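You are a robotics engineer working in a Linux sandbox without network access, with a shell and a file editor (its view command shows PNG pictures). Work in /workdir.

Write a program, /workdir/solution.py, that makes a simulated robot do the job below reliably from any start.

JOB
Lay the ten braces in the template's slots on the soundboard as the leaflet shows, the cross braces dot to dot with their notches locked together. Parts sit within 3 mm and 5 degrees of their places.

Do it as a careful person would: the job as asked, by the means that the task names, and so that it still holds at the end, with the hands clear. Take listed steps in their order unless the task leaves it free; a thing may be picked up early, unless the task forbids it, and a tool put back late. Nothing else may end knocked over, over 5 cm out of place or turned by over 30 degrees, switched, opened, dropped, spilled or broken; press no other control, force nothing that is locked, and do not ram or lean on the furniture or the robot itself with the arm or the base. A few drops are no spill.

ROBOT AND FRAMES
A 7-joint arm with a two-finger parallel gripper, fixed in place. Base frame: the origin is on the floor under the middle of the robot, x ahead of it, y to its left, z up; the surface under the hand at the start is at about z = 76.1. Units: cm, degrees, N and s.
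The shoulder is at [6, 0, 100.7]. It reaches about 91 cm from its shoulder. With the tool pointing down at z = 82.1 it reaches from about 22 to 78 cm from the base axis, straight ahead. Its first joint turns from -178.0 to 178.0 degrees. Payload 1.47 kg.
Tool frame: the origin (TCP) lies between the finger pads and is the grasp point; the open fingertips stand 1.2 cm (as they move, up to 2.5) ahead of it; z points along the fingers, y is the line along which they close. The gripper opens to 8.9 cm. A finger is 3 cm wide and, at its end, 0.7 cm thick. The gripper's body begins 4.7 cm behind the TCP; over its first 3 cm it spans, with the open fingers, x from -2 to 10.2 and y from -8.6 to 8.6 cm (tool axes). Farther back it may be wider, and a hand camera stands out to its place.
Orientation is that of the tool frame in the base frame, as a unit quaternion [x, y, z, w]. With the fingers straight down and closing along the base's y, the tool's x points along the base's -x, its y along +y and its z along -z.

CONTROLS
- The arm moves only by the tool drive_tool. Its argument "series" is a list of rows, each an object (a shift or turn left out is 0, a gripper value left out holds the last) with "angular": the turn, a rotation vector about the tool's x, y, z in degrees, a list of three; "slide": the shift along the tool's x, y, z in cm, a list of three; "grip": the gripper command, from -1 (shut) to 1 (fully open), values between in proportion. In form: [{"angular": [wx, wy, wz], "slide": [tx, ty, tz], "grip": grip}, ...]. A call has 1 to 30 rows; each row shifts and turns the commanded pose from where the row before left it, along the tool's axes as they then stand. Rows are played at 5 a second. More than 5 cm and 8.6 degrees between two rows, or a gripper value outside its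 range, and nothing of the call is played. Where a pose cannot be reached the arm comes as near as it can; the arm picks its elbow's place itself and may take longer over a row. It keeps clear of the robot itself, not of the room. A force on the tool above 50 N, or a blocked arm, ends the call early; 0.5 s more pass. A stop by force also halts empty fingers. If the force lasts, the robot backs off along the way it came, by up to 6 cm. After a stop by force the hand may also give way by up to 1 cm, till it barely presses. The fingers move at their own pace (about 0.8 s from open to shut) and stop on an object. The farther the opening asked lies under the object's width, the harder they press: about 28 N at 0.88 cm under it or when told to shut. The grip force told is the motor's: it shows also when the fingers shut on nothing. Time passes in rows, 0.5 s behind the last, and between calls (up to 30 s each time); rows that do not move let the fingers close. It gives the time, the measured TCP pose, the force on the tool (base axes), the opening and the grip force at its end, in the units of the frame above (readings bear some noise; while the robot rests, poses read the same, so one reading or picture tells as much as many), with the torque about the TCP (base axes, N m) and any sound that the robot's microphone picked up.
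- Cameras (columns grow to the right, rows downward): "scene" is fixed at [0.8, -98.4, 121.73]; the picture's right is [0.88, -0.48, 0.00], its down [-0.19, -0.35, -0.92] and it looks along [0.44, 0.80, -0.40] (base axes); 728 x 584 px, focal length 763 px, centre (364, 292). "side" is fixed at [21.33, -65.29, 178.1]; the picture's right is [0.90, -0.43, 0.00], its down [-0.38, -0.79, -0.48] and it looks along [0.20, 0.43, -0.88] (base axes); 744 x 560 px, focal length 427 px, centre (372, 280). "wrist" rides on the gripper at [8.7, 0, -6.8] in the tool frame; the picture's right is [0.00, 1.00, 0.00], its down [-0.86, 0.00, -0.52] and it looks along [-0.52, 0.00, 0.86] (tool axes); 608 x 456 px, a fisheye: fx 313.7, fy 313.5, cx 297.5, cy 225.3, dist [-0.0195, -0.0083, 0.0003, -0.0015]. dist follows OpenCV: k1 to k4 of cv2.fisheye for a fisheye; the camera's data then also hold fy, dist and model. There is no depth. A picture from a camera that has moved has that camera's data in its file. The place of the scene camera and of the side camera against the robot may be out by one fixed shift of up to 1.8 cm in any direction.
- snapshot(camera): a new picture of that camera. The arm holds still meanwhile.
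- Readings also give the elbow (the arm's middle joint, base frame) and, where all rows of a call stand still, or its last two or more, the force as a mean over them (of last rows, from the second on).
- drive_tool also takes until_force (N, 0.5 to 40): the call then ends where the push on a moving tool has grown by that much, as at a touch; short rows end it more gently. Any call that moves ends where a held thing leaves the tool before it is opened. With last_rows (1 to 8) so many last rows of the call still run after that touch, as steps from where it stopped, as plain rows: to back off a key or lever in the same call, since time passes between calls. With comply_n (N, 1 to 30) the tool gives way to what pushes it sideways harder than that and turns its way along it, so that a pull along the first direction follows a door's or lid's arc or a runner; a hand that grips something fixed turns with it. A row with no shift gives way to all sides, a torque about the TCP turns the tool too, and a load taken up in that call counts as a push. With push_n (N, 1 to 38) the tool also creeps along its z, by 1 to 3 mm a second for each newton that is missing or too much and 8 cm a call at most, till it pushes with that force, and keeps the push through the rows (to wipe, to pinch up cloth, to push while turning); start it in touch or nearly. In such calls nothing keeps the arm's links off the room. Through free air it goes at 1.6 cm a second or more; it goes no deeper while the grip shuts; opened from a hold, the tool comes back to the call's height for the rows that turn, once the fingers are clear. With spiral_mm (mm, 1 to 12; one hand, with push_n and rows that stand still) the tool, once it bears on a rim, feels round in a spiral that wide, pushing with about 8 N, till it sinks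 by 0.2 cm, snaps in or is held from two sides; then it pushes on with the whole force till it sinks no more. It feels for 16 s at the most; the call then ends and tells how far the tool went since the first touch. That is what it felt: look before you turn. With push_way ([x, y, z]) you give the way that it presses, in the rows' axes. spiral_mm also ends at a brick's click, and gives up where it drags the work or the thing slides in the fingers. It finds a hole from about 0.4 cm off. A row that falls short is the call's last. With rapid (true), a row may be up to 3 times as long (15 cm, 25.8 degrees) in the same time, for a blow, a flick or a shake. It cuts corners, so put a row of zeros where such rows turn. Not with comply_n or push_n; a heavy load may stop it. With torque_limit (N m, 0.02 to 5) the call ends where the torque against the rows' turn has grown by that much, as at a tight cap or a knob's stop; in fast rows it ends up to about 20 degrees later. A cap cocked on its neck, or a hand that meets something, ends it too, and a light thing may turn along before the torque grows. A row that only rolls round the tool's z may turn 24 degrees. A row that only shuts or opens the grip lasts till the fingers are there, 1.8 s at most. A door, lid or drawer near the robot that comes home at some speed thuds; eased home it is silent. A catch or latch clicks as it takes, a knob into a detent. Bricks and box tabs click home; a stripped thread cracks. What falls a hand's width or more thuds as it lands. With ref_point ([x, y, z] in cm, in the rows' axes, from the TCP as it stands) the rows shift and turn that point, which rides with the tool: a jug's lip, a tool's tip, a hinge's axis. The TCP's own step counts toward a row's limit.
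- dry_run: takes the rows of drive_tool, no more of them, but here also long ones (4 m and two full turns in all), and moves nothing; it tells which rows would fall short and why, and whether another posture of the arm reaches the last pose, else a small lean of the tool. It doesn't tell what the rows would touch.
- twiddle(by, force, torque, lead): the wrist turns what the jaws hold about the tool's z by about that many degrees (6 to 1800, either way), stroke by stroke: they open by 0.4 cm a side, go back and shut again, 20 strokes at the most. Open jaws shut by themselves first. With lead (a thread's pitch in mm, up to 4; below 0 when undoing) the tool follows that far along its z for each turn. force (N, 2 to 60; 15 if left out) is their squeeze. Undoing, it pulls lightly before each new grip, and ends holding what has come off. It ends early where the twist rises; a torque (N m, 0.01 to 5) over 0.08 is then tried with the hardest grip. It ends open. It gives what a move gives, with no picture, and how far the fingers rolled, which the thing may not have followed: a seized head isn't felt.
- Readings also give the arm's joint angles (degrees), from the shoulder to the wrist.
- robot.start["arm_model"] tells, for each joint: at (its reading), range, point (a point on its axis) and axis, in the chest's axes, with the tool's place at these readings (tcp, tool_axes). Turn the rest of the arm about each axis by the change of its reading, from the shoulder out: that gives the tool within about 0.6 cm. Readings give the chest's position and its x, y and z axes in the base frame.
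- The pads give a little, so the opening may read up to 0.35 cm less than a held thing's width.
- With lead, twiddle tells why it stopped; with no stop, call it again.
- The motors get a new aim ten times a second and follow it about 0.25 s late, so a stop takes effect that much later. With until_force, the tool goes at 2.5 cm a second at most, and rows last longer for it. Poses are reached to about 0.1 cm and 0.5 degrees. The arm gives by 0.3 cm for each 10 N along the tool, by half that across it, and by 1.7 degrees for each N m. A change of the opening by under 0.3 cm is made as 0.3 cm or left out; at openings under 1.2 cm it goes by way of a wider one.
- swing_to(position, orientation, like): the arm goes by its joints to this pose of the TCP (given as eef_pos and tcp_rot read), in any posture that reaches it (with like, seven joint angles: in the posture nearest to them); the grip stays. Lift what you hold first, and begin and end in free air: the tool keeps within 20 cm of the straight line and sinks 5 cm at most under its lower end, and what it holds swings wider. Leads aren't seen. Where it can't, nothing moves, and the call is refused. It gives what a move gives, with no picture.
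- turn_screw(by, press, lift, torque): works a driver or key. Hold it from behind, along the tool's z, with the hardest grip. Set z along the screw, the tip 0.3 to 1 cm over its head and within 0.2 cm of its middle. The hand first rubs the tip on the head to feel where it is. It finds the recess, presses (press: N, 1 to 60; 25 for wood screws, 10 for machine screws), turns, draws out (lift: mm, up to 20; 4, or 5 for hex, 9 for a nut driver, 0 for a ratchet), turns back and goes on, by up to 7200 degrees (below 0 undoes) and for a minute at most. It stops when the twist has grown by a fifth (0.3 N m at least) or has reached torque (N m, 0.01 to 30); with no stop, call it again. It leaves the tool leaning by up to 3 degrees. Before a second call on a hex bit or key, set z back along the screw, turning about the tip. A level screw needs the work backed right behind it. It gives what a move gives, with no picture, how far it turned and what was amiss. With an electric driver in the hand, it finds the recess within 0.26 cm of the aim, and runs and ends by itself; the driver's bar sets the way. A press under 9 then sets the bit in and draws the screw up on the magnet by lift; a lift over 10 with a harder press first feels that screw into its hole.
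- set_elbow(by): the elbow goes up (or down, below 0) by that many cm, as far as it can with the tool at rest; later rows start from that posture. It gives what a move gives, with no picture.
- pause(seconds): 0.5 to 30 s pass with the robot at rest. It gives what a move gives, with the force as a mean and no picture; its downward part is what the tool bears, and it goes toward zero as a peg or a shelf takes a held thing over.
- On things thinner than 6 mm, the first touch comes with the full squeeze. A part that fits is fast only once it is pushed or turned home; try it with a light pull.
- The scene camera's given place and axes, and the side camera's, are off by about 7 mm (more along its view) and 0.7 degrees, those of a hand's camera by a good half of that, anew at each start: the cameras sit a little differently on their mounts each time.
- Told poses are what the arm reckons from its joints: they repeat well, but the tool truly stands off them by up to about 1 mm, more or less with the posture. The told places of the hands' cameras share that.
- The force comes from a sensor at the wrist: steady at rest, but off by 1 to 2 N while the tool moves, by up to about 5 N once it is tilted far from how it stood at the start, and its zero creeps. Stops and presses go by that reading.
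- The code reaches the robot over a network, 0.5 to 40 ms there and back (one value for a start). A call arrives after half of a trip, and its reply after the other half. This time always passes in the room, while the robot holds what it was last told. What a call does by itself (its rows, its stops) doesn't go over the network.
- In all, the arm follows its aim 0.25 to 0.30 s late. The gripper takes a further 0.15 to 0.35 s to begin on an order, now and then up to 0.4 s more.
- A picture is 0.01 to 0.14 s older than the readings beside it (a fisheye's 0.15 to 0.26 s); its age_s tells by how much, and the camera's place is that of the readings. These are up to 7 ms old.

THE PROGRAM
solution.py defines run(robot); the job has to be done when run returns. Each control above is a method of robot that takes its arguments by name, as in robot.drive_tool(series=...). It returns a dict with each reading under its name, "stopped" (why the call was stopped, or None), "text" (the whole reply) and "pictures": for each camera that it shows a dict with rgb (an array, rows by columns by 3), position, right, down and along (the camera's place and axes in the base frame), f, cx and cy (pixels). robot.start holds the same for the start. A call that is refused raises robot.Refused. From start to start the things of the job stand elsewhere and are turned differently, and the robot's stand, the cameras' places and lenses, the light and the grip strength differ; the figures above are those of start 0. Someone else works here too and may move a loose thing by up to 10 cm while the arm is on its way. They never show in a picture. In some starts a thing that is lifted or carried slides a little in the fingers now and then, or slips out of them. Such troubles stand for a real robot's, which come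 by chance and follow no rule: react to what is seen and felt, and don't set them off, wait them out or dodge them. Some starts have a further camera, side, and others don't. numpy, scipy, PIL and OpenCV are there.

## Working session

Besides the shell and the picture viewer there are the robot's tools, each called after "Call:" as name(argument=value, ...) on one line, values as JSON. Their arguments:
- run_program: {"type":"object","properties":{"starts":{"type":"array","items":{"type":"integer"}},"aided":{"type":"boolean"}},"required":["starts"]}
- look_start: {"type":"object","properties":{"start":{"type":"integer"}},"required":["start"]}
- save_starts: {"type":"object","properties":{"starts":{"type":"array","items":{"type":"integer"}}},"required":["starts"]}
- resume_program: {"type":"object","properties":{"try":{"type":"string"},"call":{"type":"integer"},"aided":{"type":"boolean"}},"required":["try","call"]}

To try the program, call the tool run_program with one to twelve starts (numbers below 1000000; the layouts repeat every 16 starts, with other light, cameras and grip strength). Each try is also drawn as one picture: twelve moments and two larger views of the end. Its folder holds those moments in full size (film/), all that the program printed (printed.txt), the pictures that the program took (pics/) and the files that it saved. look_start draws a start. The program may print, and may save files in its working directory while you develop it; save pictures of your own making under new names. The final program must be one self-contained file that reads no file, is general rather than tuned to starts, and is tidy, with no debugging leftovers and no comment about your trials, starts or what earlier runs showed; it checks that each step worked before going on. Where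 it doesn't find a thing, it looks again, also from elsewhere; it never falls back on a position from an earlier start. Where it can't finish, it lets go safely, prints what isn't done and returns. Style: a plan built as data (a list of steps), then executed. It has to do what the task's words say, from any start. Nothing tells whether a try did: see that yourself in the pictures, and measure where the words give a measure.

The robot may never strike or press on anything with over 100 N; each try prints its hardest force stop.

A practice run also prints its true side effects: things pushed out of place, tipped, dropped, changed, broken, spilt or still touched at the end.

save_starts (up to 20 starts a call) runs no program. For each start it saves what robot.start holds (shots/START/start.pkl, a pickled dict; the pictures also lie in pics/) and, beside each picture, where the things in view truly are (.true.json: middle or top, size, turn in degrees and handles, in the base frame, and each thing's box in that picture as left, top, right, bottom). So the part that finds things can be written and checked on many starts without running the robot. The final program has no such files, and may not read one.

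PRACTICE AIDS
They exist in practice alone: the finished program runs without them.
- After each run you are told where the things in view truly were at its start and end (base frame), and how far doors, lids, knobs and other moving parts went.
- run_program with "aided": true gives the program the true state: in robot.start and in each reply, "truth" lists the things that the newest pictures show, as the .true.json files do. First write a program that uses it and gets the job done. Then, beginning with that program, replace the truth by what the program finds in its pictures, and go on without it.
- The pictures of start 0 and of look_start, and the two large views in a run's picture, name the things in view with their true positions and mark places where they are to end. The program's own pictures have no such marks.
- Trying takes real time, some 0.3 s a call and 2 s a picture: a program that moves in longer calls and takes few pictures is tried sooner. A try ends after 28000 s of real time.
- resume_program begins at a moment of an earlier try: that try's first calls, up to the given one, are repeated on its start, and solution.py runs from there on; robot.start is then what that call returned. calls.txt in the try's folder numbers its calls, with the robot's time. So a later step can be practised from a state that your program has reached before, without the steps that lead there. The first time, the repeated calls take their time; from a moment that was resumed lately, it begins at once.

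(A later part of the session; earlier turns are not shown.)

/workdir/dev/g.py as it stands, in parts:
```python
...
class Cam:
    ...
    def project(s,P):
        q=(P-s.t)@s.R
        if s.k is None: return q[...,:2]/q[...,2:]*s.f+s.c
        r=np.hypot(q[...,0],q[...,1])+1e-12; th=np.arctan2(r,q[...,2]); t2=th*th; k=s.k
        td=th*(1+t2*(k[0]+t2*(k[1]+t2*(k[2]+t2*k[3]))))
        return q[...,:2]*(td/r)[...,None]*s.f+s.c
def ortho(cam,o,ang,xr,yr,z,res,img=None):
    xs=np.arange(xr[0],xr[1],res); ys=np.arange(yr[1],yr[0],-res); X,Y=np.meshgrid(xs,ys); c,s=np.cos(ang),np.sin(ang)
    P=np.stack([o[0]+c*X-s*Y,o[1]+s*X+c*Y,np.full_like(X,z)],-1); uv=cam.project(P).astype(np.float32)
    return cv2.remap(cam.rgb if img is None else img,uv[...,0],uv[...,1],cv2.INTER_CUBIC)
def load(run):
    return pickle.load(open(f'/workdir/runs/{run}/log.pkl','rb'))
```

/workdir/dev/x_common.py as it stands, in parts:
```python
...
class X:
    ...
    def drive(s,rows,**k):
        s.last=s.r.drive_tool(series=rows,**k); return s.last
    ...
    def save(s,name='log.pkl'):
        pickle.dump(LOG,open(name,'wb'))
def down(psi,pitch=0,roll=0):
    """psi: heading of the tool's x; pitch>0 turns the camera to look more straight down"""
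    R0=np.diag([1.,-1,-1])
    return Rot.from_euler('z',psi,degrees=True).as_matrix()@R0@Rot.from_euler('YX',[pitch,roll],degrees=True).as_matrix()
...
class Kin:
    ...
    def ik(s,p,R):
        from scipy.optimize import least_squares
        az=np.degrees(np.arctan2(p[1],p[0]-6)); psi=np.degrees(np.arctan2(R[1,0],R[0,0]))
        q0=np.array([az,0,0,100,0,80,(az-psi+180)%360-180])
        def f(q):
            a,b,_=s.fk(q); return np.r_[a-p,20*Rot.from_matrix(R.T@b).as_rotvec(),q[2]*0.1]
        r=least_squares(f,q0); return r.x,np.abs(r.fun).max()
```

```bash
cd /workdir; ls -la runs/007_start0 runs/007_start0/pics | head -20; cat dev/x_common.py > solution.py; cat >> solution.py <<'E'
T_=np.array([[0,-0.8557,-0.5175],[1,0,0],[0,-0.5175,0.8557]])
def run(robot):
    x=X(robot); K=Kin(robot.start)
    def fine():
        pic=robot.snapshot(camera='wrist')['pictures']['wrist']
        R=Rot.from_matrix(np.array([pic['right'],pic['down'],pic['along']]).T).as_matrix()@T_.T
        return np.array(pic['position'])-R@np.array([8.66,0,-6.75]),R
    def swing(p,R):
        q,_=K.ik(np.array(p,float),R)
        x.last=robot.swing_to(position=[float(v) for v in p],orientation=[float(v) for v in Rot.from_matrix(R).as_quat()],like=[float(v) for v in q]); x.last=robot.pause(seconds=0.5)
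    np.set_printoptions(precision=3)
    def st(tag):
        p,R=fine(); print(tag.ljust(16),R0.T@(p-p0),np.degrees(Rot.from_matrix(R0.T@R).as_rotvec()))
    p0=np.array([44,-4,86.]); R0=down(-37); swing(p0,R0); st('start')
    S=[{},{}]
    for i in range(6):
        x.drive([{'slide':[0,0.6,0],'angular':[0,0,2.4]},{},{}]); x.drive([{'slide':list(Rot.from_euler('z',-2.4,degrees=True).apply([0,-0.6+0.03,0])),'angular':[0,0,-2.4+0.11]}]+S); st('away-back')
    swing(p0+[0,0,2],R0); swing(p0,R0); st('start')
    for i in range(5):
        swing(p0+[0,0,2],R0@Rot.from_euler('z',5,degrees=True).as_matrix()); swing(p0+R0@[0,0.03*i,0],R0@Rot.from_euler('z',0.11*i,degrees=True).as_matrix()); st('swing')
    swing(p0+[0,0,2],R0); swing(p0,R0); st('start')
    for i in range(5):
        a=2.5; x.drive([{'angular':[a,0,0]},{'angular':[0,a,0]},{'angular':[-a,0,0]},{'angular':[0,-a,0]}]+S); st('comm .11')
    for i in range(5):
        x.drive([{'angular':[0,0,1.72]},{'slide':[1,0,0]},{'angular':[0,0,-1.72]},{'slide':[-1,0,0]}]+S); st('y .03')
    for i in range(5):
        x.drive([{'angular':[1.72,0,0]},{'slide':[0,0,-1]},{'angular':[-1.72,0,0]},{'slide':[0,0,1]}]+S); st('y .03 up')
    for i in range(6):
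        x.drive([{'slide':[0,0,0.1]}]*3+S,until_force=3); st('z .3')
    for i in range(4):
        x.drive([{'slide':[0,0,-0.5]}]+S); x.drive([{'slide':[0,0,0.1]}]*5+S,until_force=3); st('z updown')
E
```

```text
runs/007_start0:
total 1160
drwxr-xr-x 4 agent agent    4096 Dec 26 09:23 .
drwxr-xr-x 9 agent agent    4096 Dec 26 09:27 ..
-rw-r--r-- 1 agent agent    6420 Jan  1  1970 calls.txt
drwxr-xr-x 2 agent agent    4096 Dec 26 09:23 film
-rw-r--r-- 1 agent agent 1100047 Jan  1  1970 film.png
drwxr-xr-x 2 agent agent    4096 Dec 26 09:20 pics
-rw-r--r-- 1 agent agent       0 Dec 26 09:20 printed.txt
-rw-r--r-- 1 agent agent    3878 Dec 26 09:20 solution.py
-rw-r--r-- 1 agent agent   56129 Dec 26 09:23 sweep.pkl

runs/007_start0/pics:
total 1588
drwxr-xr-x 2 agent agent   4096 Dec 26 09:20 .
drwxr-xr-x 4 agent agent   4096 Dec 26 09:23 ..
-rw-r--r-- 1 agent agent    193 Jan  1  1970 000_scene.json
-rw-r--r-- 1 agent agent 550286 Jan  1  1970 000_scene.png
-rw-r--r-- 1 agent agent    195 Jan  1  1970 000_side.json
-rw-r--r-- 1 agent agent 597197 Jan  1  1970 000_side.png
```

Call:
run_program(starts=[0], aided=true)

```text
start 0: the program ran to its end; ended at 92 s after 110 calls; force stops 0; side effects: none; picture: runs/009_start0/film.png
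truly, at the start (base frame, cm): red-dotted cross brace middle [46.1, 29.1, 74.8], turned -7.0 degrees; blue-dotted cross brace middle [37.8, 22.1, 74.8], turned 10.0 degrees; long tone bar middle [45.5, 45.5, 74.7], turned 54.0 degrees; short tone bar middle [57.5, -46.6, 74.7], turned -170.0 degrees; wide transverse brace middle [35.1, -35.6, 74.8], turned -7.0 degrees; narrow transverse brace middle [70.9, -33.5, 74.7], turned 26.0 degrees; finger brace middle [40.3, -56.9, 74.7], turned 50.0 degrees; finger brace middle [25.9, -41.3, 74.7], turned 145.0 degrees; finger brace middle [39.9, -50.9, 74.7], turned 95.0 degrees; finger brace middle [30.3, -30.3, 74.7], turned -36.0 degrees; leaflet middle [75.8, 1.8, 87.3], turned -77.0 degrees
truly, at the end (base frame, cm): red-dotted cross brace middle [46.1, 29.1, 74.8], turned -7.0 degrees; blue-dotted cross brace middle [37.8, 22.1, 74.8], turned 10.0 degrees; long tone bar middle [45.5, 45.5, 74.7], turned 54.0 degrees; short tone bar middle [57.5, -46.6, 74.7], turned -170.0 degrees; wide transverse brace middle [35.1, -35.6, 74.8], turned -7.0 degrees; narrow transverse brace middle [70.9, -33.5, 74.7], turned 26.0 degrees; finger brace middle [40.3, -56.9, 74.7], turned 50.0 degrees; finger brace middle [25.9, -41.3, 74.7], turned 145.0 degrees; finger brace middle [39.9, -50.9, 74.7], turned 95.0 degrees; finger brace middle [30.3, -30.3, 74.7], turned -36.0 degrees; leaflet middle [75.8, 1.8, 87.3], turned -77.0 degrees
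start            [ 0.004 -0.024 -0.028] [-0.264 -0.051  0.302]
away-back        [ 0.005  0.048 -0.019] [-0.264 -0.058  0.065]
away-back        [ 0.042  0.036 -0.01 ] [-0.258 -0.07   0.36 ]
away-back        [ 0.004  0.042 -0.01 ] [-0.235 -0.069  0.406]
away-back        [0.011 0.104 0.001] [-0.219 -0.058  0.369]
away-back        [0.024 0.111 0.002] [-0.213 -0.056  0.428]
away-back        [ 0.046  0.201 -0.027] [-0.221 -0.05   0.894]
start            [-0.015  0.022 -0.009] [-0.23  -0.06   0.139]
swing            [ 0.032 -0.006 -0.019] [-0.08  0.14  0.09]
swing            [-0.029  0.065 -0.014] [-0.212 -0.027  0.344]
swing            [0.006 0.052 0.012] [-0.235 -0.055  0.343]
swing            [-0.013  0.055  0.029] [-0.199 -0.008  0.414]
swing            [-0.014  0.074 -0.016] [-0.263 -0.108  0.537]
start            [ 0.001  0.001 -0.024] [-0.258 -0.092  0.037]
comm .11         [-0.019 -0.016 -0.057] [-0.201 -0.045 -0.015]
comm .11         [-0.039 -0.053 -0.044] [-0.126 -0.091  0.159]
comm .11         [ 0.029 -0.058 -0.017] [ 0.19  -0.109  0.345]
comm .11         [-0.018 -0.08  -0.016] [-0.013  0.223  0.331]
comm .11         [-0.003 -0.098 -0.059] [-0.144  0.136  0.765]
y .03            [0.034 0.029 0.007] [-0.142  0.175  0.757]
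y .03            [0.041 0.083 0.008] [-0.144  0.185  0.783]
y .03            [ 0.016  0.098 -0.005] [-0.15   0.161  0.714]
y .03            [-0.02   0.108 -0.002] [-0.147  0.181  0.755]
y .03            [ 0.031  0.156 -0.004] [-0.153  0.17   0.678]
y .03 up         [-0.047  0.165  0.016] [0.127 0.17  0.708]
y .03 up         [-0.024  0.21  -0.016] [0.035 0.223 0.731]
y .03 up         [ 0.009  0.246 -0.046] [ 0.01  -0.172  0.773]
y .03 up         [-0.017  0.283 -0.024] [ 0.1   -0.095  0.803]
y .03 up         [-0.028  0.34   0.013] [-0.172  0.02   0.758]
z .3             [0.005 0.318 0.334] [-0.177  0.028  0.748]
z .3             [0.016 0.297 0.546] [-0.169  0.035  0.748]
z .3             [0.025 0.291 0.877] [-0.166  0.047  0.749]
z .3             [0.037 0.293 1.205] [-0.157  0.032  0.742]
z .3             [-0.066  0.305  1.533] [-0.171  0.021  0.763]
z .3             [-0.033  0.3    1.728] [-0.177  0.05   0.735]
z updown         [-0.011  0.296  1.778] [-0.177  0.048  0.735]
z updown         [-0.003  0.29   1.728] [-0.177  0.048  0.735]
z updown         [-0.001  0.258  1.805] [-0.16   0.034  0.751]
z updown         [-0.003  0.272  1.775] [-0.162  0.031  0.752]
```

```bash
cd /workdir; df -h . | tail -1; cat > /tmp/v.py <<'E'
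import pickle,numpy as np
np.set_printoptions(suppress=True,linewidth=200,precision=2)
s=pickle.load(open('shots/0/start.pkl','rb'))
print({k:v for k,v in s['arm_model'].items()})
print(s.keys())
for i in range(16):
    s=pickle.load(open(f'shots/{i}/start.pkl','rb')); print(i,s['eef_pos'],s['chest position'],s['joint angles'],list(s['pictures']))
he,intr,b,M,V=pickle.load(open('dev/ba.pkl','rb')); print(M[50:61])
E
python3 /tmp/v.py; mkdir -p dev/parts; cat > dev/parts/a_base.py <<'E'
"""Lays the ten braces into the slots of the soundboard's template.

Lengths are in cm, angles in degrees, poses are 4 x 4 matrices. A brace's frame has its origin
in the middle of its foot, x along it (toward the dot, if it has one) and z up. The board's frame
lies in the template's top, with x toward the tail and y toward the blue dot.
"""
from dataclasses import dataclass, field
from itertools import product

import cv2
import numpy as np
from scipy.interpolate import CubicSpline
from scipy.ndimage import gaussian_filter1d
from scipy.spatial.transform import Rotation

# ---------------------------------------------------------------- the parts


@dataclass(frozen=True)
class Kind:
    """A brace's shape: a flat top between two tapers."""
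    name: str
    length: float
    width: float
    height: float
    taper: float
    end_height: float
    dot: str = ""

    def profile(self):
        """The corners (x, z) of the top, from one end to the other."""
        share, rise = np.array([0, 0.5, 1]), np.array([0, 0.62, 1])
        x = self.length / 2 - self.taper * share
        z = self.end_height + (self.height - self.end_height) * rise
        return np.r_[-x, x[::-1]], np.r_[z, z[::-1]]


RED = Kind("red-dotted cross brace", 29.5, 0.8, 1.6, 6.0, 0.35, "red")
BLUE = Kind("blue-dotted cross brace", 29.5, 0.8, 1.6, 6.0, 0.35, "blue")
LONG_TONE = Kind("long tone bar", 19.1, 0.65, 1.4, 4.5, 0.35)
SHORT_TONE = Kind("short tone bar", 14.4, 0.65, 1.4, 3.5, 0.35)
FINGER = Kind("finger brace", 4.8, 0.65, 1.35, 1.15, 0.4)
WIDE = Kind("wide transverse brace", 20.4, 1.2, 1.7, 3.5, 0.4)
NARROW = Kind("narrow transverse brace", 14.4, 0.9, 1.5, 2.8, 0.4)
KINDS = (RED, BLUE, LONG_TONE, SHORT_TONE, FINGER, WIDE, NARROW)
NOTCH_AT, NOTCH_LENGTH, DOT_AT, DOT_RADIUS = 3.25, 0.93, 7.5, 0.32


@dataclass(frozen=True)
class Step:
    """One brace and its slot, given by its middle and direction in the board's frame."""
    kind: Kind
    x: float
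    y: float
    turn: float


PLAN = [
    Step(RED, 1.952, 2.297, -135.0),
    Step(BLUE, 1.952, -2.297, 135.0),
    Step(LONG_TONE, 14.265, -0.602, -69.13),
    Step(SHORT_TONE, 18.021, 3.599, -66.73),
    Step(FINGER, 3.155, 8.04, -75.0),
    Step(FINGER, 6.2, 11.08, -75.0),
    Step(FINGER, 3.155, -8.04, 75.0),
    Step(FINGER, 6.2, -11.08, 75.0),
    Step(WIDE, -14.055, 0.0, 90.0),
    Step(NARROW, -18.265, 0.0, 90.0),
]

SLOT_DEPTH, SLOT_PLAY_ALONG, SLOT_PLAY_ACROSS = 0.5, 0.22, 0.12
BOARD_HEIGHT = 2.6
USUAL_TOP = 76.6
HOLE = (-7.828, 0.0, 4.475)
BOARD_DOTS = {"red": (-6.451, -8.028, 0.614), "blue": (-6.451, 8.028, 0.614)}
BRIDGE_PLATE = np.array([[5.444, 2.961], [8.292, 5.619], [8.292, -5.619], [5.444, -2.961]])
OUTLINE = CubicSpline(np.linspace(0, np.pi, 37), [
    23.40, 23.44, 23.48, 23.53, 23.49, 23.33, 23.08, 22.69, 22.12, 21.31, 20.34, 19.16, 17.80,
    16.36, 14.86, 13.48, 12.32, 11.44, 10.77, 10.30, 10.00, 9.88, 9.96, 10.19, 10.74, 11.73,
    13.42, 15.73, 17.92, 19.52, 20.64, 21.22, 21.32, 21.21, 21.06, 20.97, 21.03], bc_type="clamped")
RIM = 1.0

# ---------------------------------------------------------------- poses


def rigid(shift=(0, 0, 0), turn=(0, 0, 0)):
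    pose = np.eye(4)
    pose[:3, :3] = cv2.Rodrigues(np.radians(np.array(turn, float)))[0]
    pose[:3, 3] = shift
    return pose


def level(x, y, z, turn):
    return rigid((x, y, z), (0, 0, turn))


def nudged(pose, change):
    """The pose shifted and turned along its own axes."""
    return pose @ rigid(change[:3], change[3:6])


def raised(pose, by):
    return rigid((0, 0, by)) @ pose


def inverse(pose):
    return np.linalg.inv(pose)


def offset(start, end):
    """The shift and turn, along the axes of start, that lead to end."""
    step = inverse(start) @ end
    return np.r_[step[:3, 3], Rotation.from_matrix(step[:3, :3]).as_rotvec(degrees=True)]


def apply(pose, points):
    return np.asarray(points) @ pose[:3, :3].T + pose[:3, 3]


def heading(pose):
    return np.degrees(np.arctan2(pose[1, 0], pose[0, 0]))


def wrapped(angle):
    return (angle + 180) % 360 - 180


def direction(angle):
    return np.array([np.cos(np.radians(angle)), np.sin(np.radians(angle))])


def unit(vectors):
    return vectors / (np.linalg.norm(vectors, axis=-1, keepdims=True) + 1e-12)


def outline(grow=0.0, count=240):
    """Points round the template and their outward normals."""
    angle = np.linspace(-np.pi, np.pi, count, endpoint=False)
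    radius, slope = OUTLINE(np.abs(angle))[:, None], (OUTLINE(np.abs(angle), 1) * np.sign(angle))[:, None]
    radial = np.c_[np.cos(angle), np.sin(angle)]
    normal = unit(radial * radius - radial[:, ::-1] * [-1, 1] * slope)
    return radial * radius + grow * normal, normal


def slot_pose(step):
    """The frame of the seated brace in the board's frame."""
    return level(step.x, step.y, -SLOT_DEPTH, step.turn)

E
cat > /tmp/v2.py <<'E'
import sys; sys.path.insert(0,'/workdir/dev')
exec(open('/workdir/dev/parts/a_base.py').read())
from g import *
import json
rows=[]
for i in range(16):
    s=pickle.load(open(f'/workdir/shots/{i}/start.pkl','rb'))
    acc=[]
    for n in ('wrist','scene'):
        c=Cam(s['pictures'][n]); acc.append(ortho(c,(0,0),0,(-15,115),(-85,105),74.5,0.5))
    rows.append(np.hstack(acc))
g=np.vstack([np.hstack(rows[i:i+4]) for i in range(0,16,4)])
Image.fromarray(g).save('/tmp/a.png')
E
python3 /tmp/v2.py
```

```text
/dev/vda        252G  1.7G   80G   3% /
{'at': [-34.9, -20.06, 16.47, 115.65, 5.65, 83.57, 160.03], 'range': [[-175.0, 175.0], [-116.0, 118.0], [-175.0, 175.0], [-3.0, 181.0], [-175.0, 175.0], [-95.0, 178.0], [-175.0, 175.0]], 'point': [[6.0, 0.0, 0.0], [6.0, 0.0, 0.0], [-2.24, 5.75, 27.52], [2.49, 4.26, 29.25], [35.53, -6.96, 33.15], [35.53, -6.96, 33.15], [42.7, -9.56, 23.46]], 'axis': [[0.0, 0.0, 1.0], [0.5722, 0.8201, 0.0], [-0.2813, 0.1963, 0.9393], [0.3303, 0.9389, -0.0972], [0.934, -0.34, -0.1101], [0.3421, 0.9397, 0.0007], [0.002, -0.0001, -1.0]], 'slides': [False, False, False, False, False, False, False], 'tcp': [42.73, -9.56, 8.48], 'tool_axes': [[-1.0, 0.0006, -0.002], [0.0006, 1.0, -0.0001], [0.002, -0.0001, -1.0]]}
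dict_keys(['stopped', 'text', 'time_s', 'eef_pos', 'tcp_rot', 'ft_force', 'wrist_torque', 'finger_gap', 'finger_force', 'joint angles', 'elbow', 'chest position', 'chest axes', 'pictures', 'arm_model'])
0 [42.73, -9.58, 109.18] [0.02, 0.01, 100.7] [-34.9, -20.1, 16.5, 115.6, 5.7, 83.6, 160.0] ['scene', 'wrist', 'side']
1 [40.42, 23.13, 107.68] [0.02, -0.01, 100.7] [49.3, -12.8, -13.6, 112.0, -3.1, 80.5, -143.5] ['scene', 'wrist', 'side']
2 [31.12, -30.13, 100.66] [0.02, -0.01, 100.7] [-49.4, -16.3, -0.7, 127.1, -0.2, 69.1, 130.1] ['scene', 'wrist', 'side']
3 [45.91, 7.98, 100.25] [0.01, -0.01, 100.69] [90.8, -38.7, -63.4, 122.7, -34.7, 79.3, -139.1] ['scene', 'wrist', 'side']
4 [41.32, 8.88, 105.9] [-0.01, -0.0, 100.69] [86.3, -43.5, -50.5, 121.6, -32.1, 89.6, -134.9] ['scene', 'wrist', 'side']
5 [43.3, -31.27, 103.93] [0.0, -0.0, 100.72] [-36.9, 1.4, -3.1, 103.4, 0.1, 75.2, 140.0] ['scene', 'wrist', 'side']
6 [41.73, 17.95, 105.42] [-0.0, -0.0, 100.69] [72.0, -20.5, -38.3, 118.2, -12.8, 78.4, -142.0] ['scene', 'wrist', 'side']
7 [45.38, -9.25, 102.15] [-0.01, -0.0, 100.69] [-99.0, -47.3, 62.5, 119.6, 40.7, 87.7, 131.5] ['scene', 'wrist', 'side']
8 [27.36, -28.5, 99.65] [-0.0, -0.0, 100.69] [-52.9, -23.1, -0.2, 134.7, -0.1, 68.5, 126.9] ['scene', 'wrist', 'side']
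9 [3.34, 46.97, 107.23] [0.02, -0.01, 100.69] [92.8, -1.7, 0.4, 101.6, 0.0, 80.2, -86.8] ['scene', 'wrist', 'side']
10 [45.89, -5.94, 106.08] [0.01, -0.02, 100.68] [-95.4, -46.4, 59.7, 113.8, 38.7, 93.1, 136.9] ['scene', 'wrist', 'side']
11 [22.62, 28.5, 105.15] [0.02, -0.0, 100.7] [60.2, -29.2, -0.3, 130.3, -0.1, 78.9, -120.2] ['scene', 'wrist', 'side']
12 [42.77, -16.97, 107.29] [0.01, 0.0, 100.71] [-42.0, -15.0, 15.0, 114.6, 3.8, 79.9, 151.7] ['scene', 'wrist', 'side']
13 [32.6, 40.88, 105.5] [-0.01, 0.01, 100.71] [56.0, 1.6, 1.0, 100.6, -0.1, 77.8, -123.1] ['scene', 'wrist', 'side']
14 [41.88, 33.15, 102.19] [0.01, -0.01, 100.7] [40.9, 2.0, 1.9, 105.6, -0.1, 72.5, -137.2] ['scene', 'wrist', 'side']
15 [34.02, -32.55, 106.02] [-0.0, 0.0, 100.7] [-48.7, -9.7, -0.5, 112.1, -0.1, 77.7, 130.8] ['scene', 'wrist', 'side']
[-7.83  4.48 -6.45  8.03  0.61  0.06  5.44  2.96  8.29  5.62 -0.12]
```

View /tmp/a.png

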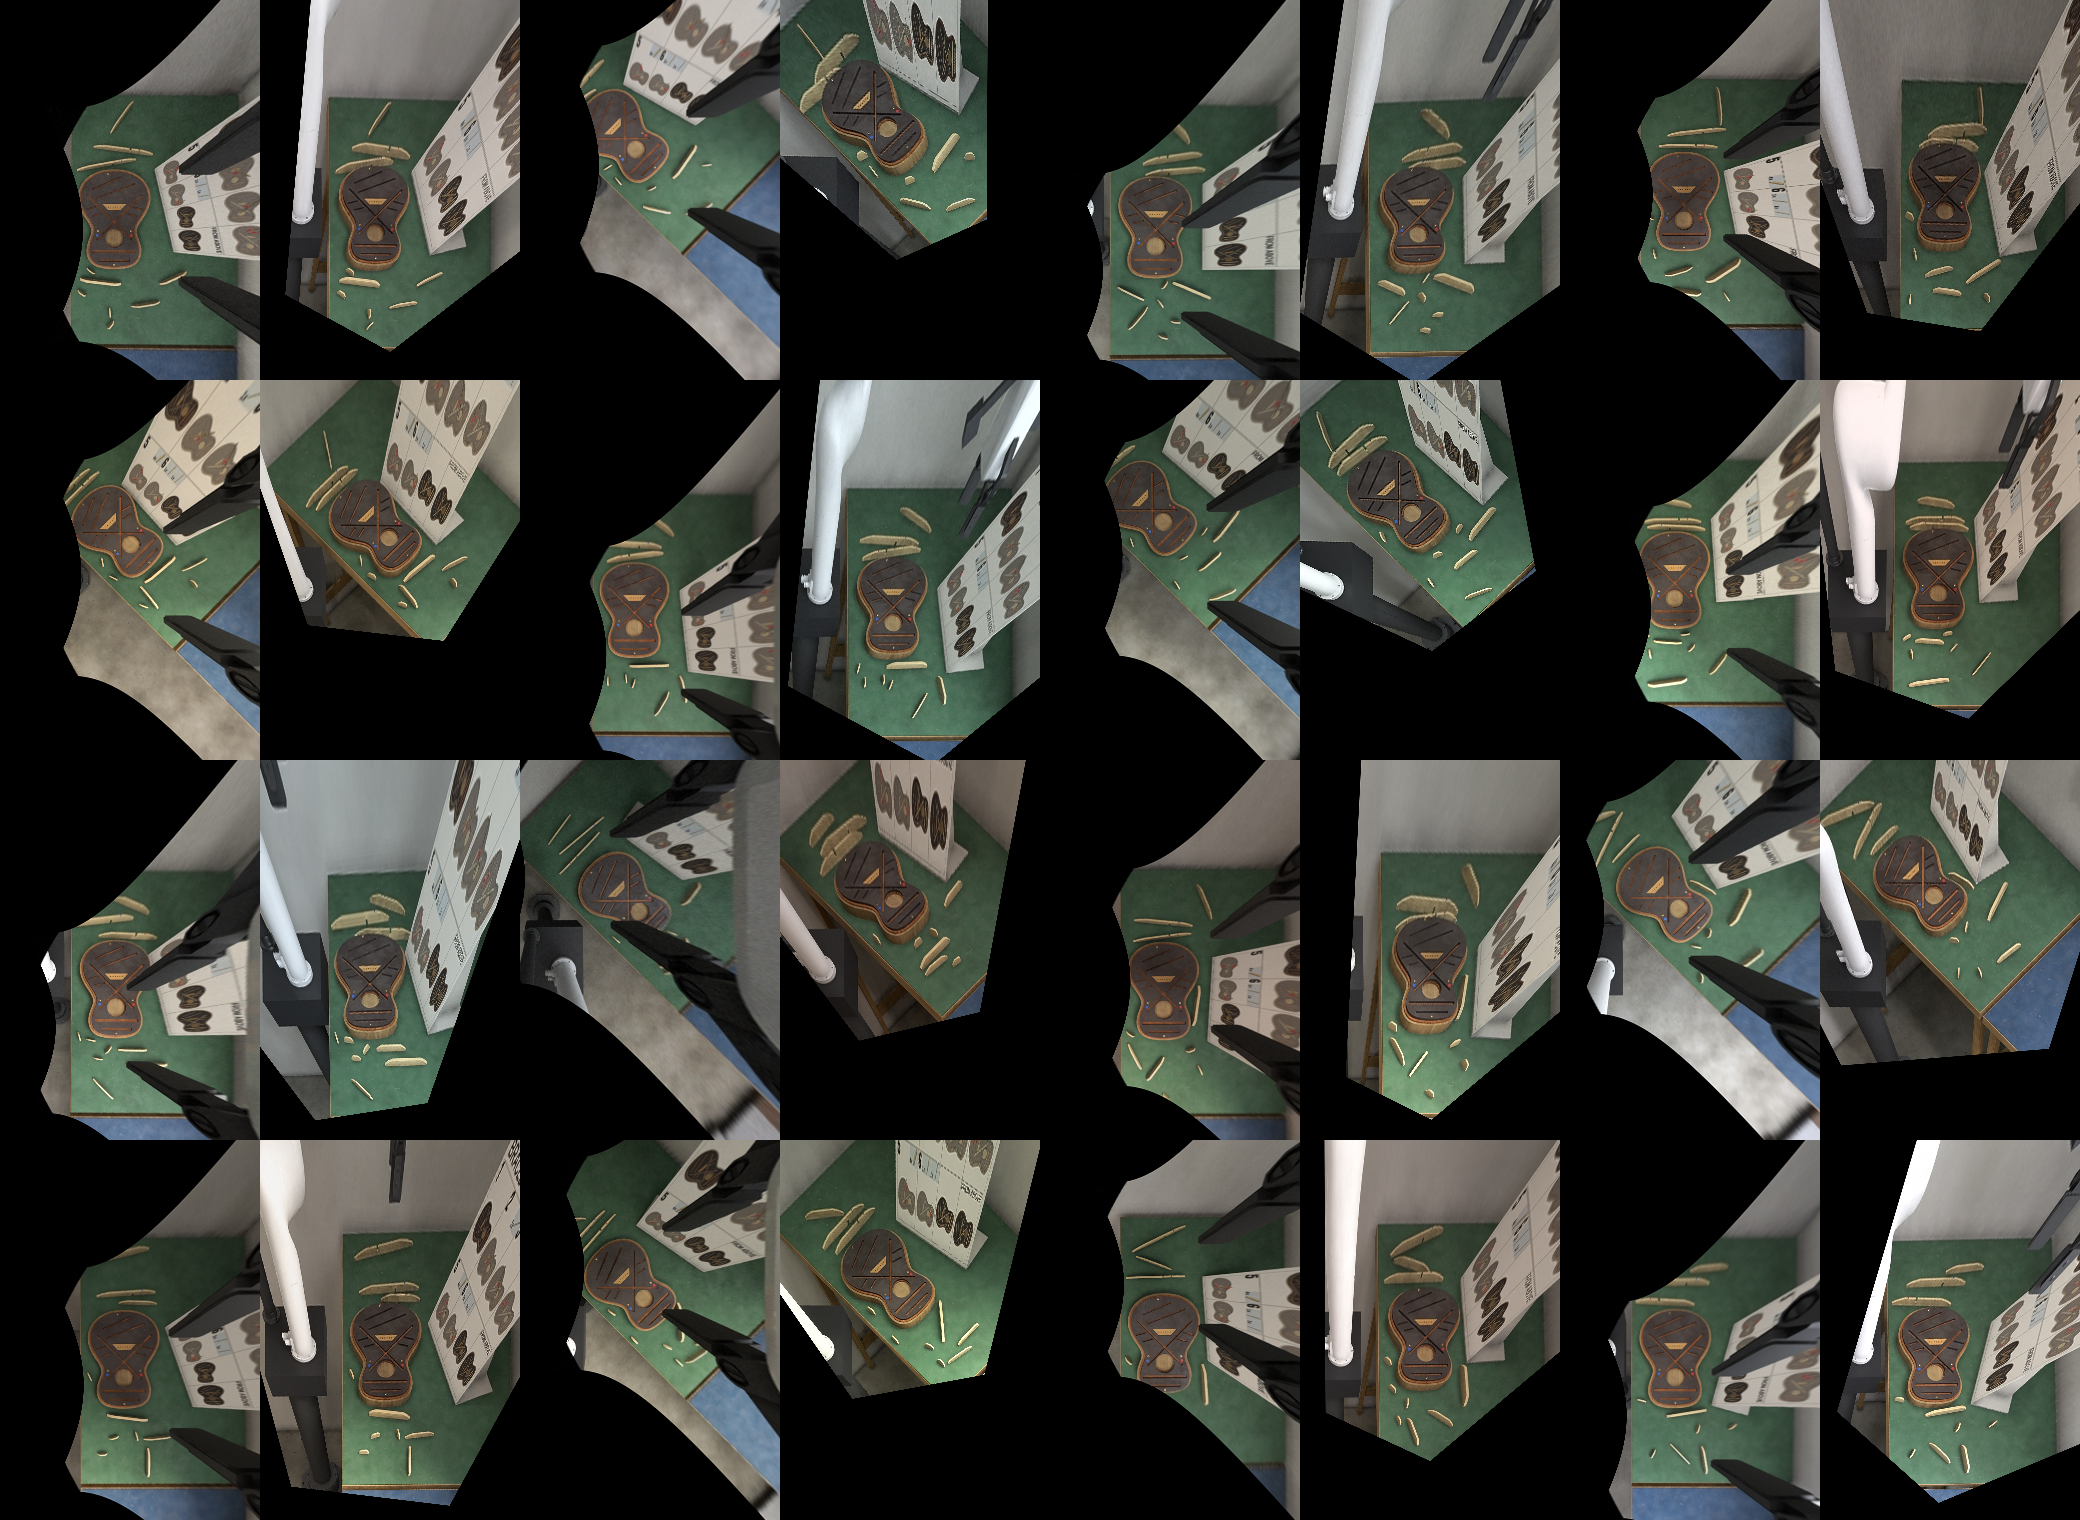

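```bash
cd /workdir; cat > /tmp/v.py <<'E'
import sys,json; sys.path.insert(0,'/workdir/dev')
from g import *
L=load('008_start0'); he=pickle.load(open('dev/ba.pkl','rb'))[0]
def plane(c,o,u,v,ur,vr,res=0.07):
    U,V=np.meshgrid(np.arange(*ur,res),np.arange(vr[1],vr[0],-res)); P=o+U[...,None]*u+V[...,None]*v
    uv=c.project(P).astype(np.float32); im=cv2.remap(c.rgb,uv[...,0],uv[...,1],cv2.INTER_CUBIC)
    for x in range(int(ur[0]),int(ur[1])):
        if x%5==0: cv2.line(im,(int((x-ur[0])/res),0),(int((x-ur[0])/res),2000),(255,0,0) if x else (255,255,0),1)
    for y in range(int(vr[0]),int(vr[1])):
        if y%5==0: cv2.line(im,(0,int((vr[1]-y)/res)),(2000,int((vr[1]-y)/res)),(255,0,0) if y else (255,255,0),1)
    return im
ims=[]
for i,ax in ((0,1),(2,0)):
    c=Cam(L[i][1]['pictures']['scene']); l=L[i][2]; R=Rot.from_quat(l['tcp_rot']).as_matrix(); u=R[:,ax]; 
    ims.append(plane(c,np.array(l['eef_pos']),u,np.array([0,0,1.]),(-20,20),(-5,40)))
# leaflet: triangulate by sweeping the lean
a=np.radians(-77); u=np.array([np.cos(a),np.sin(a),0]); n=np.array([-u[1],u[0],0]); o=np.array([75.8,1.8,74])-9.65*n
out=[]
for lean in (20,25):
    v=n*np.sin(np.radians(lean))+np.array([0,0,1])*np.cos(np.radians(lean))
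    s=pickle.load(open('shots/0/start.pkl','rb'))
    out.append(plane(Cam(s['pictures']['scene']),o,u,v,(-25,25),(-3,33),0.09))
A=np.hstack(ims); B=np.hstack(out); w=max(A.shape[1],B.shape[1])
Image.fromarray(np.vstack([np.pad(x,((0,0),(0,w-x.shape[1]),(0,0))) for x in (A,B)])).save('/tmp/a.png')
E
python3 /tmp/v.py
```

```text
(no output)
```

View /tmp/a.png

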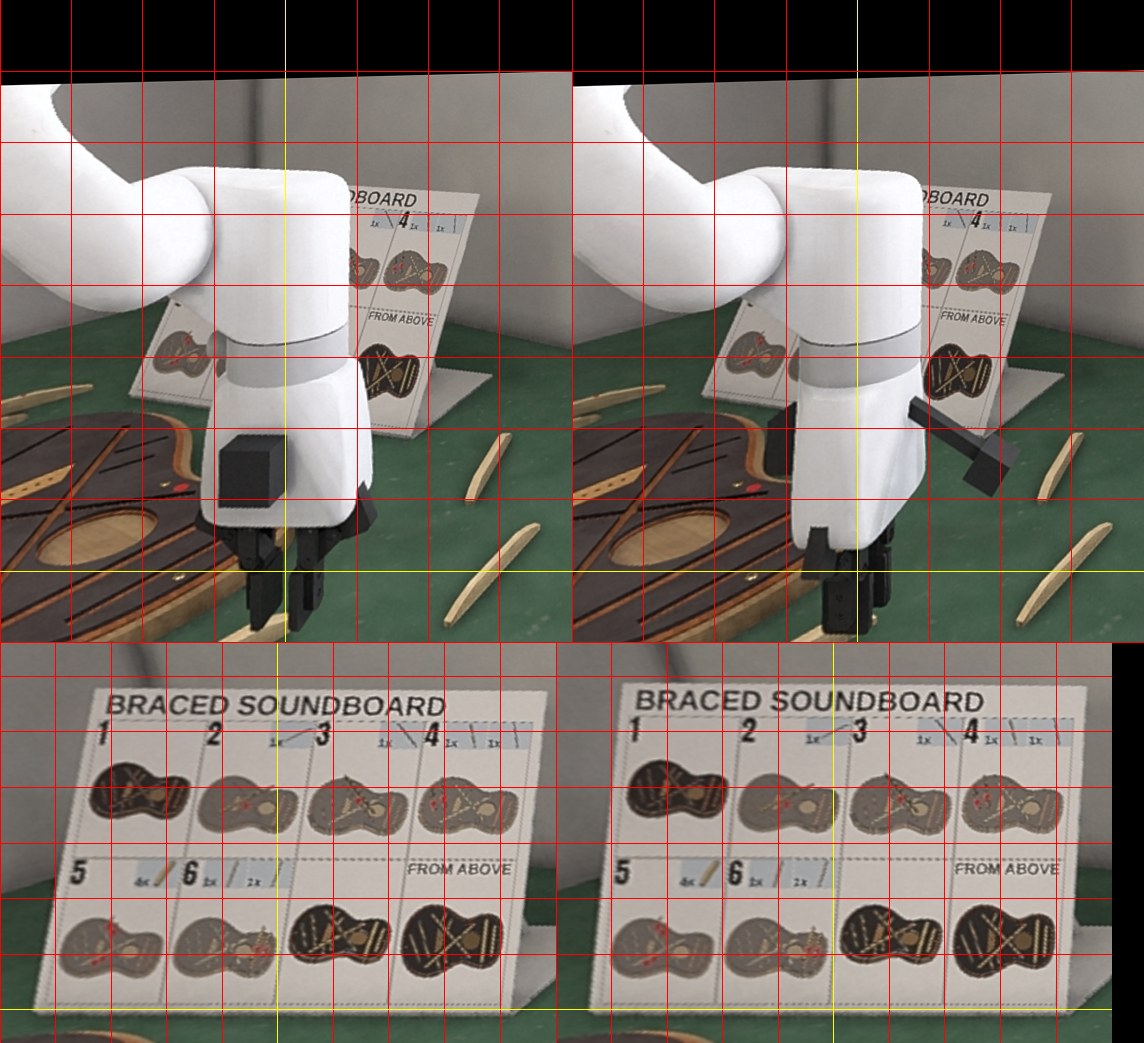

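```bash
cd /workdir; cat > dev/parts/b_view.py <<'E'
# ---------------------------------------------------------------- pictures

CAMERA_IN_TOOL = np.array([[0, -0.8557, -0.5175, 8.66], [1, 0, 0, 0], [0, -0.5175, 0.8557, -6.75], [0, 0, 0, 1]])
CAMERA_IN_TOOL[:3, :3] = Rotation.from_matrix(CAMERA_IN_TOOL[:3, :3]).as_matrix()
FINGER_TIP, FINGER_HALF_WIDTH, FULL_GAP = 2.47, 1.5, 8.88
CHANNELS = {"top": (-0.3, 0, 1), "wood": (0.7, 0.3, -0.2), "red": (1, -1, 0), "blue": (-1, 0, 1)}


class View:
    """A picture with its camera. For the wrist camera, gap is the fingers' opening."""

    def __init__(self, picture, gap=None, mount_error=np.zeros(6)):
        self.rgb = np.asarray(picture["rgb"], np.float32)
        self.told = np.eye(4)
        axes = np.array([picture["right"], picture["down"], picture["along"]]).T
        self.told[:3, :3] = Rotation.from_matrix(axes).as_matrix()
        self.told[:3, 3] = picture["position"]
        self.pose = nudged(self.told, mount_error)
        self.tool = self.told @ inverse(CAMERA_IN_TOOL)
        self.gap = gap
        self.focal = np.array([picture["f"], picture.get("fy", picture["f"])])
        self.centre = np.array([picture["cx"], picture["cy"]])
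        self.dist = picture["dist"] if picture.get("model") == "fisheye" else None

    def stretch(self, angle):
        return np.polyval([*self.dist[::-1], 1], angle * angle)

    def pixels(self, points, pose=None):
        local = apply(inverse(self.pose if pose is None else pose), points)
        if self.dist is None:
            return local[..., :2] / np.maximum(local[..., 2:], 1e-3) * self.focal + self.centre
        radius = np.linalg.norm(local[..., :2], axis=-1, keepdims=True) + 1e-9
        angle = np.minimum(np.arctan2(radius, local[..., 2:]), 1.5)
        return local[..., :2] / radius * angle * self.stretch(angle) * self.focal + self.centre

    def sees(self, points):
        """Which points lie in the picture and are not behind the hand."""
        u, v = np.moveaxis(self.pixels(points), -1, 0)
        rows, columns = self.rgb.shape[:2]
        inside = (u > 5) & (u < columns - 6) & (v > 5) & (v < rows - 6)
        if self.gap is None:
            return inside
        inside &= np.hypot(u - columns / 2, v - rows / 2) < 0.505 * columns
        eye = apply(inverse(self.tool), self.pose[:3, 3])
        ray = apply(inverse(self.tool), points) - eye
        tip = np.interp(self.gap, [2.6, 4.4, FULL_GAP], [FINGER_TIP, 2.32, 1.17])
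        for x in (FINGER_HALF_WIDTH, -FINGER_HALF_WIDTH):
            share = (x - eye[0]) / np.minimum(ray[..., 0], -1e-6)
            across = np.abs(eye[1] + share * ray[..., 1]) - self.gap / 2
            back = tip - eye[2] - share * ray[..., 2]
            outer = np.interp(back, [0, 2, 4.5, 5], [1.1, 1.8, 2.6, 9])
            inner = np.interp(back, [4, 6], [-0.02, -0.02 - 0.25 * self.gap]) - 0.03 * self.gap
            inside &= ~((share < 1) & (back > -0.25) & (across > inner) & (across < outer))
        return inside & (ray[..., 2] > -0.345 * ray[..., 0])

    def sample(self, image, points):
        """The image's values at a grid of points."""
        uv = self.pixels(points).astype(np.float32)
        return cv2.remap(image, uv[..., 0], uv[..., 1], cv2.INTER_LINEAR)

    def channel(self, name):
        return self.rgb @ np.array(CHANNELS[name], np.float32)

    def greenness(self):
        red, green, blue = np.moveaxis(cv2.GaussianBlur(self.rgb, (0, 0), 1.0), -1, 0)
        return (green - np.maximum(red, blue)) / (green + 15)


# ---------------------------------------------------------------- fitting shapes to a picture's edges


@dataclass
class Edges:
    """Points on a thing's edges. The named channel falls in the direction of the normal."""
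    points: np.ndarray
    tangents: np.ndarray
    normals: np.ndarray
    channels: np.ndarray
    tags: np.ndarray

    @staticmethod
    def of(points, tangents, normals, channel, tag=""):
        points = np.atleast_2d(points)
        return Edges(points, np.broadcast_to(tangents, points.shape), np.broadcast_to(normals, points.shape),
                     np.full(len(points), channel), np.full(len(points), tag))

    @staticmethod
    def flat(points, z, normals, channel, tag=""):
        normals = np.broadcast_to(normals, points.shape)
        normals = np.c_[normals, np.zeros(len(points))]
        return Edges.of(np.c_[points, np.full(len(points), z)], np.cross(normals, (0, 0, 1)), normals, channel, tag)

    @staticmethod
    def circle(x, y, z, radius, count, sign, channel, tag=""):
        radial = direction(np.arange(count) * 360 / count).T
        return Edges.flat((x, y) + radius * radial, z, sign * radial, channel, tag)

    @staticmethod
    def join(parts):
        return Edges(*(np.concatenate(column) for column in zip(*(vars(part).values() for part in parts))))

    def moved(self, pose):
        turn = pose[:3, :3].T
        return Edges(apply(pose, self.points), self.tangents @ turn, self.normals @ turn, self.channels, self.tags)

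    def only(self, keep):
        return Edges(*(column[keep] for column in vars(self).values()))


def edge_slopes(view, edges, reach):
    """How steeply the picture falls across each edge, up to reach pixels to either side."""
    at = view.pixels(edges.points)
    along = unit(view.pixels(edges.points + 0.02 * edges.tangents) - at)
    across = along[:, ::-1] * [-1, 1]
    outward = view.pixels(edges.points + 0.02 * edges.normals) - at
    across *= np.where(np.sum(across * outward, 1) < 0, -1, 1)[:, None]
    shifts = np.arange(-reach - 3, reach + 3.01, 0.25)
    grid = at[:, None, None] + shifts[:, None, None] * across[:, None, None]
    grid = (grid + np.array([-1.5, 0, 1.5])[:, None] * along[:, None, None]).astype(np.float32)
    profiles = np.zeros((len(at), len(shifts)))
    for name in set(edges.channels):
        mine = edges.channels == name
        uv = grid[mine].reshape(mine.sum(), -1, 2)
        values = cv2.remap(view.channel(name), uv[..., 0], uv[..., 1], cv2.INTER_LINEAR,
                           borderMode=cv2.BORDER_REPLICATE)
        profiles[mine] = values.reshape(mine.sum(), -1, 3).mean(2)
    slopes = -4 * gaussian_filter1d(profiles, 3.2, axis=1, order=1)
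    return at, across, shifts[11:-11], slopes[:, 11:-11]


def find_edges(view, edges, reach):
    """For each edge point: whether an edge was found near it, where, and its normal in the picture."""
    at, across, shifts, slopes = edge_slopes(view, edges, reach)
    best = 1 + np.argmax(slopes[:, 1:-1], 1)
    before, peak, after = (slopes[np.arange(len(at)), best + k] for k in (-1, 0, 1))
    found = (peak > 3) & (peak >= before) & (peak >= after)
    shift = shifts[best] + 0.125 * (before - after) / np.minimum(before - 2 * peak + after, -1e-6)
    return found, at + shift[:, None] * across, across


def fit_edges(tracks, spread, reaches):
    """Finds the parameters that lay edges onto pictures.

    A track is (view, edges, place), where place(parameters) is the pose of the edges' frame.
    spread tells how far each parameter may be from zero. Also gives each point's miss in pixels.
    """
    spread = np.array(spread, float)
    values = np.zeros(len(spread))
    for reach in reaches:
        matches = [find_edges(view, edges.moved(place(values)), reach) for view, edges, place in tracks]
        found = np.concatenate([match[0] for match in matches])

        def misses(trial):
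            return np.concatenate([np.sum((view.pixels(apply(place(trial), edges.points)) - at) * across, 1)
                                   for (view, edges, place), (_, at, across) in zip(tracks, matches)])

        miss = misses(values)
        slope = np.array([misses(values + 1e-4 * row) - miss for row in np.eye(len(values))]).T[found] / 1e-4
        change = np.zeros(len(values))
        for scale in np.geomspace(max(0.4, reach / 2), max(0.4, reach / 6), 4):
            weight = 1 / (scale ** 2 + (miss[found] + slope @ change) ** 2)
            change = -np.linalg.solve(slope.T @ (slope * weight[:, None]) + np.diag(spread ** -2),
                                      slope.T @ (weight * miss[found]) + values / spread ** 2)
        values += change
    return values, np.where(found, np.abs(misses(values)), np.inf)


def hidden_by(view, points, kind, pose, margin=0.15):
    """Which points lie behind a brace."""
    eye = apply(inverse(pose), view.pose[:3, 3])
    ray = apply(inverse(pose), points) - eye
    high = np.array([kind.length / 2, kind.width / 2, kind.height]) + margin
    low = np.array([-high[0], -high[1], -margin])
    ray = np.where(np.abs(ray) < 1e-9, 1e-9, ray)
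    first, second = (low - eye) / ray, (high - eye) / ray
    enters, leaves = np.minimum(first, second).max(-1), np.maximum(first, second).min(-1)
    return (enters < leaves) & (enters < 1)


def template_edges():
    parts = []
    for step in PLAN:
        length, width = step.kind.length + SLOT_PLAY_ALONG, step.kind.width + SLOT_PLAY_ACROSS
        along = np.linspace(0.4 - length / 2, length / 2 - 0.4, int(length / 0.35))
        if step.kind.dot:
            along = along[np.abs(along - NOTCH_AT) > 0.9]
        across = np.array([-0.15, 0, 0.15])
        pose = level(step.x, step.y, 0, step.turn)
        for side in (1, -1):
            wall = Edges.flat(np.c_[along, np.full(len(along), side * width / 2)], 0, (0, -side), "top")
            end = Edges.flat(np.c_[np.full(3, side * length / 2), across], 0, (-side, 0), "top")
            parts += [wall.moved(pose), end.moved(pose)]
    parts.append(Edges.circle(*HOLE[:2], 0, HOLE[2], 70, -1, "top"))
    parts += [Edges.circle(x, y, 0.06, radius, 14, 1, colour) for colour, (x, y, radius) in BOARD_DOTS.items()]
    for start, end in zip(BRIDGE_PLATE, np.roll(BRIDGE_PLATE, -1, 0)):
        share = np.linspace(0.12, 0.88, int(2 * np.linalg.norm(end - start)))[:, None]
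        parts.append(Edges.flat(start + share * (end - start), -0.12, unit(end - start)[::-1] * [-1, 1], "wood"))
    points, normals = outline(count=200)
    return Edges.join(parts + [Edges.flat(points, 0, normals, "top")])


TEMPLATE_EDGES = template_edges()


def visible_template(view, board, braces=()):
    """The template's edges that the view shows well; braces are the (kind, pose) in the way."""
    points = apply(board, TEMPLATE_EDGES.points)
    keep = view.sees(points) & (unit(view.pose[:3, 3] - points)[:, 2] > 0.5)
    for kind, pose in braces:
        keep &= ~hidden_by(view, points, kind, pose, 0.25)
    return TEMPLATE_EDGES.only(keep)


def brace_edges(view, kind, pose):
    """The edges of the brace's top that the view shows, in the brace's frame."""
    eye = apply(inverse(pose), view.pose[:3, 3])
    corner_x, corner_z = kind.profile()
    x = np.linspace(0.15 - kind.length / 2, kind.length / 2 - 0.15, 14 + int(3 * kind.length))
    if kind is RED:
        x = x[np.abs(x - NOTCH_AT) > 0.9]
    z = np.interp(x, corner_x, corner_z)
    rise = (np.interp(x + 0.01, corner_x, corner_z) - z) / 0.01
    facing = ((eye[2] - z) - rise * (eye[0] - x)) / np.hypot(eye[2] - z, eye[0] - x) > 0.12
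    x, z, tangents = x[facing], z[facing], unit(np.c_[np.ones_like(rise), 0 * rise, rise])[facing]
    parts = [Edges.of(np.c_[x, np.full(len(x), side * kind.width / 2), z], tangents, (0, side, 0), "wood", "side")
             for side in (1, -1)]
    across = np.linspace(-0.28, 0.28, 5) * kind.width

    def crosswise(at, height, side, tag):
        outward = np.array([eye[2] - height, 0, at - eye[0]]) * side
        return Edges.of(np.c_[np.full(5, at), across, np.full(5, height)], (0, 1, 0), unit(outward), "wood", tag)

    for side in (1, -1):
        corner = np.argmax(side * (corner_x - eye[0]) / (eye[2] - corner_z))
        parts.append(crosswise(corner_x[corner], corner_z[corner], side, "end"))
        if side * eye[0] - kind.length / 2 > 0.3 * eye[2]:
            parts.append(crosswise(side * kind.length / 2, 0, side, "foot"))
    if kind.dot:
        parts.append(Edges.circle(DOT_AT, 0, kind.height, DOT_RADIUS, 16, 1, kind.dot, "dot"))
    edges = Edges.join(parts)
    return edges.only(view.sees(apply(pose, edges.points)))


E
cat > dev/lib.py <<'E'
import glob,pickle,json,sys,time
from PIL import Image
for _f in sorted(glob.glob('/workdir/dev/parts/*.py')):
    exec(compile(open(_f).read(),_f,'exec'))
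np.set_printoptions(suppress=True,linewidth=200,precision=3)
def load(run): return pickle.load(open(f'/workdir/runs/{run}/log.pkl','rb'))
def truth(i):
    return json.load(open(f'/workdir/shots/{i%16}/pics/000_side.true.json'))
def draw(view,pts,ok=None,k=2,im=None):
    if im is None: im=cv2.resize(np.clip(view.rgb,0,255).astype(np.uint8),None,fx=k,fy=k,interpolation=cv2.INTER_CUBIC)
    for j,p in enumerate(view.pixels(pts)):
        cv2.circle(im,(int((p[0]+.5)*k),int((p[1]+.5)*k)),1,(0,255,0) if ok is None or ok[j] else (255,0,255),-1)
    return im
def sheet(ims,n,path='/tmp/a.png',scale=1):
    ims=list(ims); h=max(i.shape[0] for i in ims); w=max(i.shape[1] for i in ims)
    ims=[np.pad(i if i.ndim==3 else np.dstack([i]*3),((0,h-i.shape[0]),(0,w-i.shape[1]),(0,0))) for i in ims]
    while len(ims)%n: ims.append(np.zeros_like(ims[0]))
    g=np.vstack([np.hstack(ims[i:i+n]) for i in range(0,len(ims),n)]).astype(np.uint8)
    if scale!=1: g=cv2.resize(g,None,fx=scale,fy=scale,interpolation=cv2.INTER_AREA)
    Image.fromarray(g).save(path)
E
cat > /tmp/v.py <<'E'
exec(open('/workdir/dev/lib.py').read())
he=pickle.load(open('/workdir/dev/ba.pkl','rb'))[0]; he=np.r_[he[:3],np.degrees(he[3:])]
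L5=load('005_start0'); L6=load('006_start0')
ims=[]
for L,i,g in ((L5,33,8.88),(L5,35,2.66),(L5,38,0),(L6,36,.81),(L6,45,1.2),(L6,54,.63)):
    v=View(L[i][1]['pictures']['wrist'],g,he)
    U,V=np.meshgrid(np.arange(-1.2,1.2,.004),np.arange(-1,1,.004)); r=np.hypot(U,V)+1e-9
    P=apply(v.pose,np.stack([U/r*np.sin(r),V/r*np.sin(r),np.cos(r)],-1)*30)
    im=v.sample(v.rgb,P)*1.5; m=v.sees(P); im[~m]=im[~m]+[70,0,0]; ims.append(np.clip(im,0,255))
sheet(ims,3)
E
python3 /tmp/v.py
```

```text
(no output)
```

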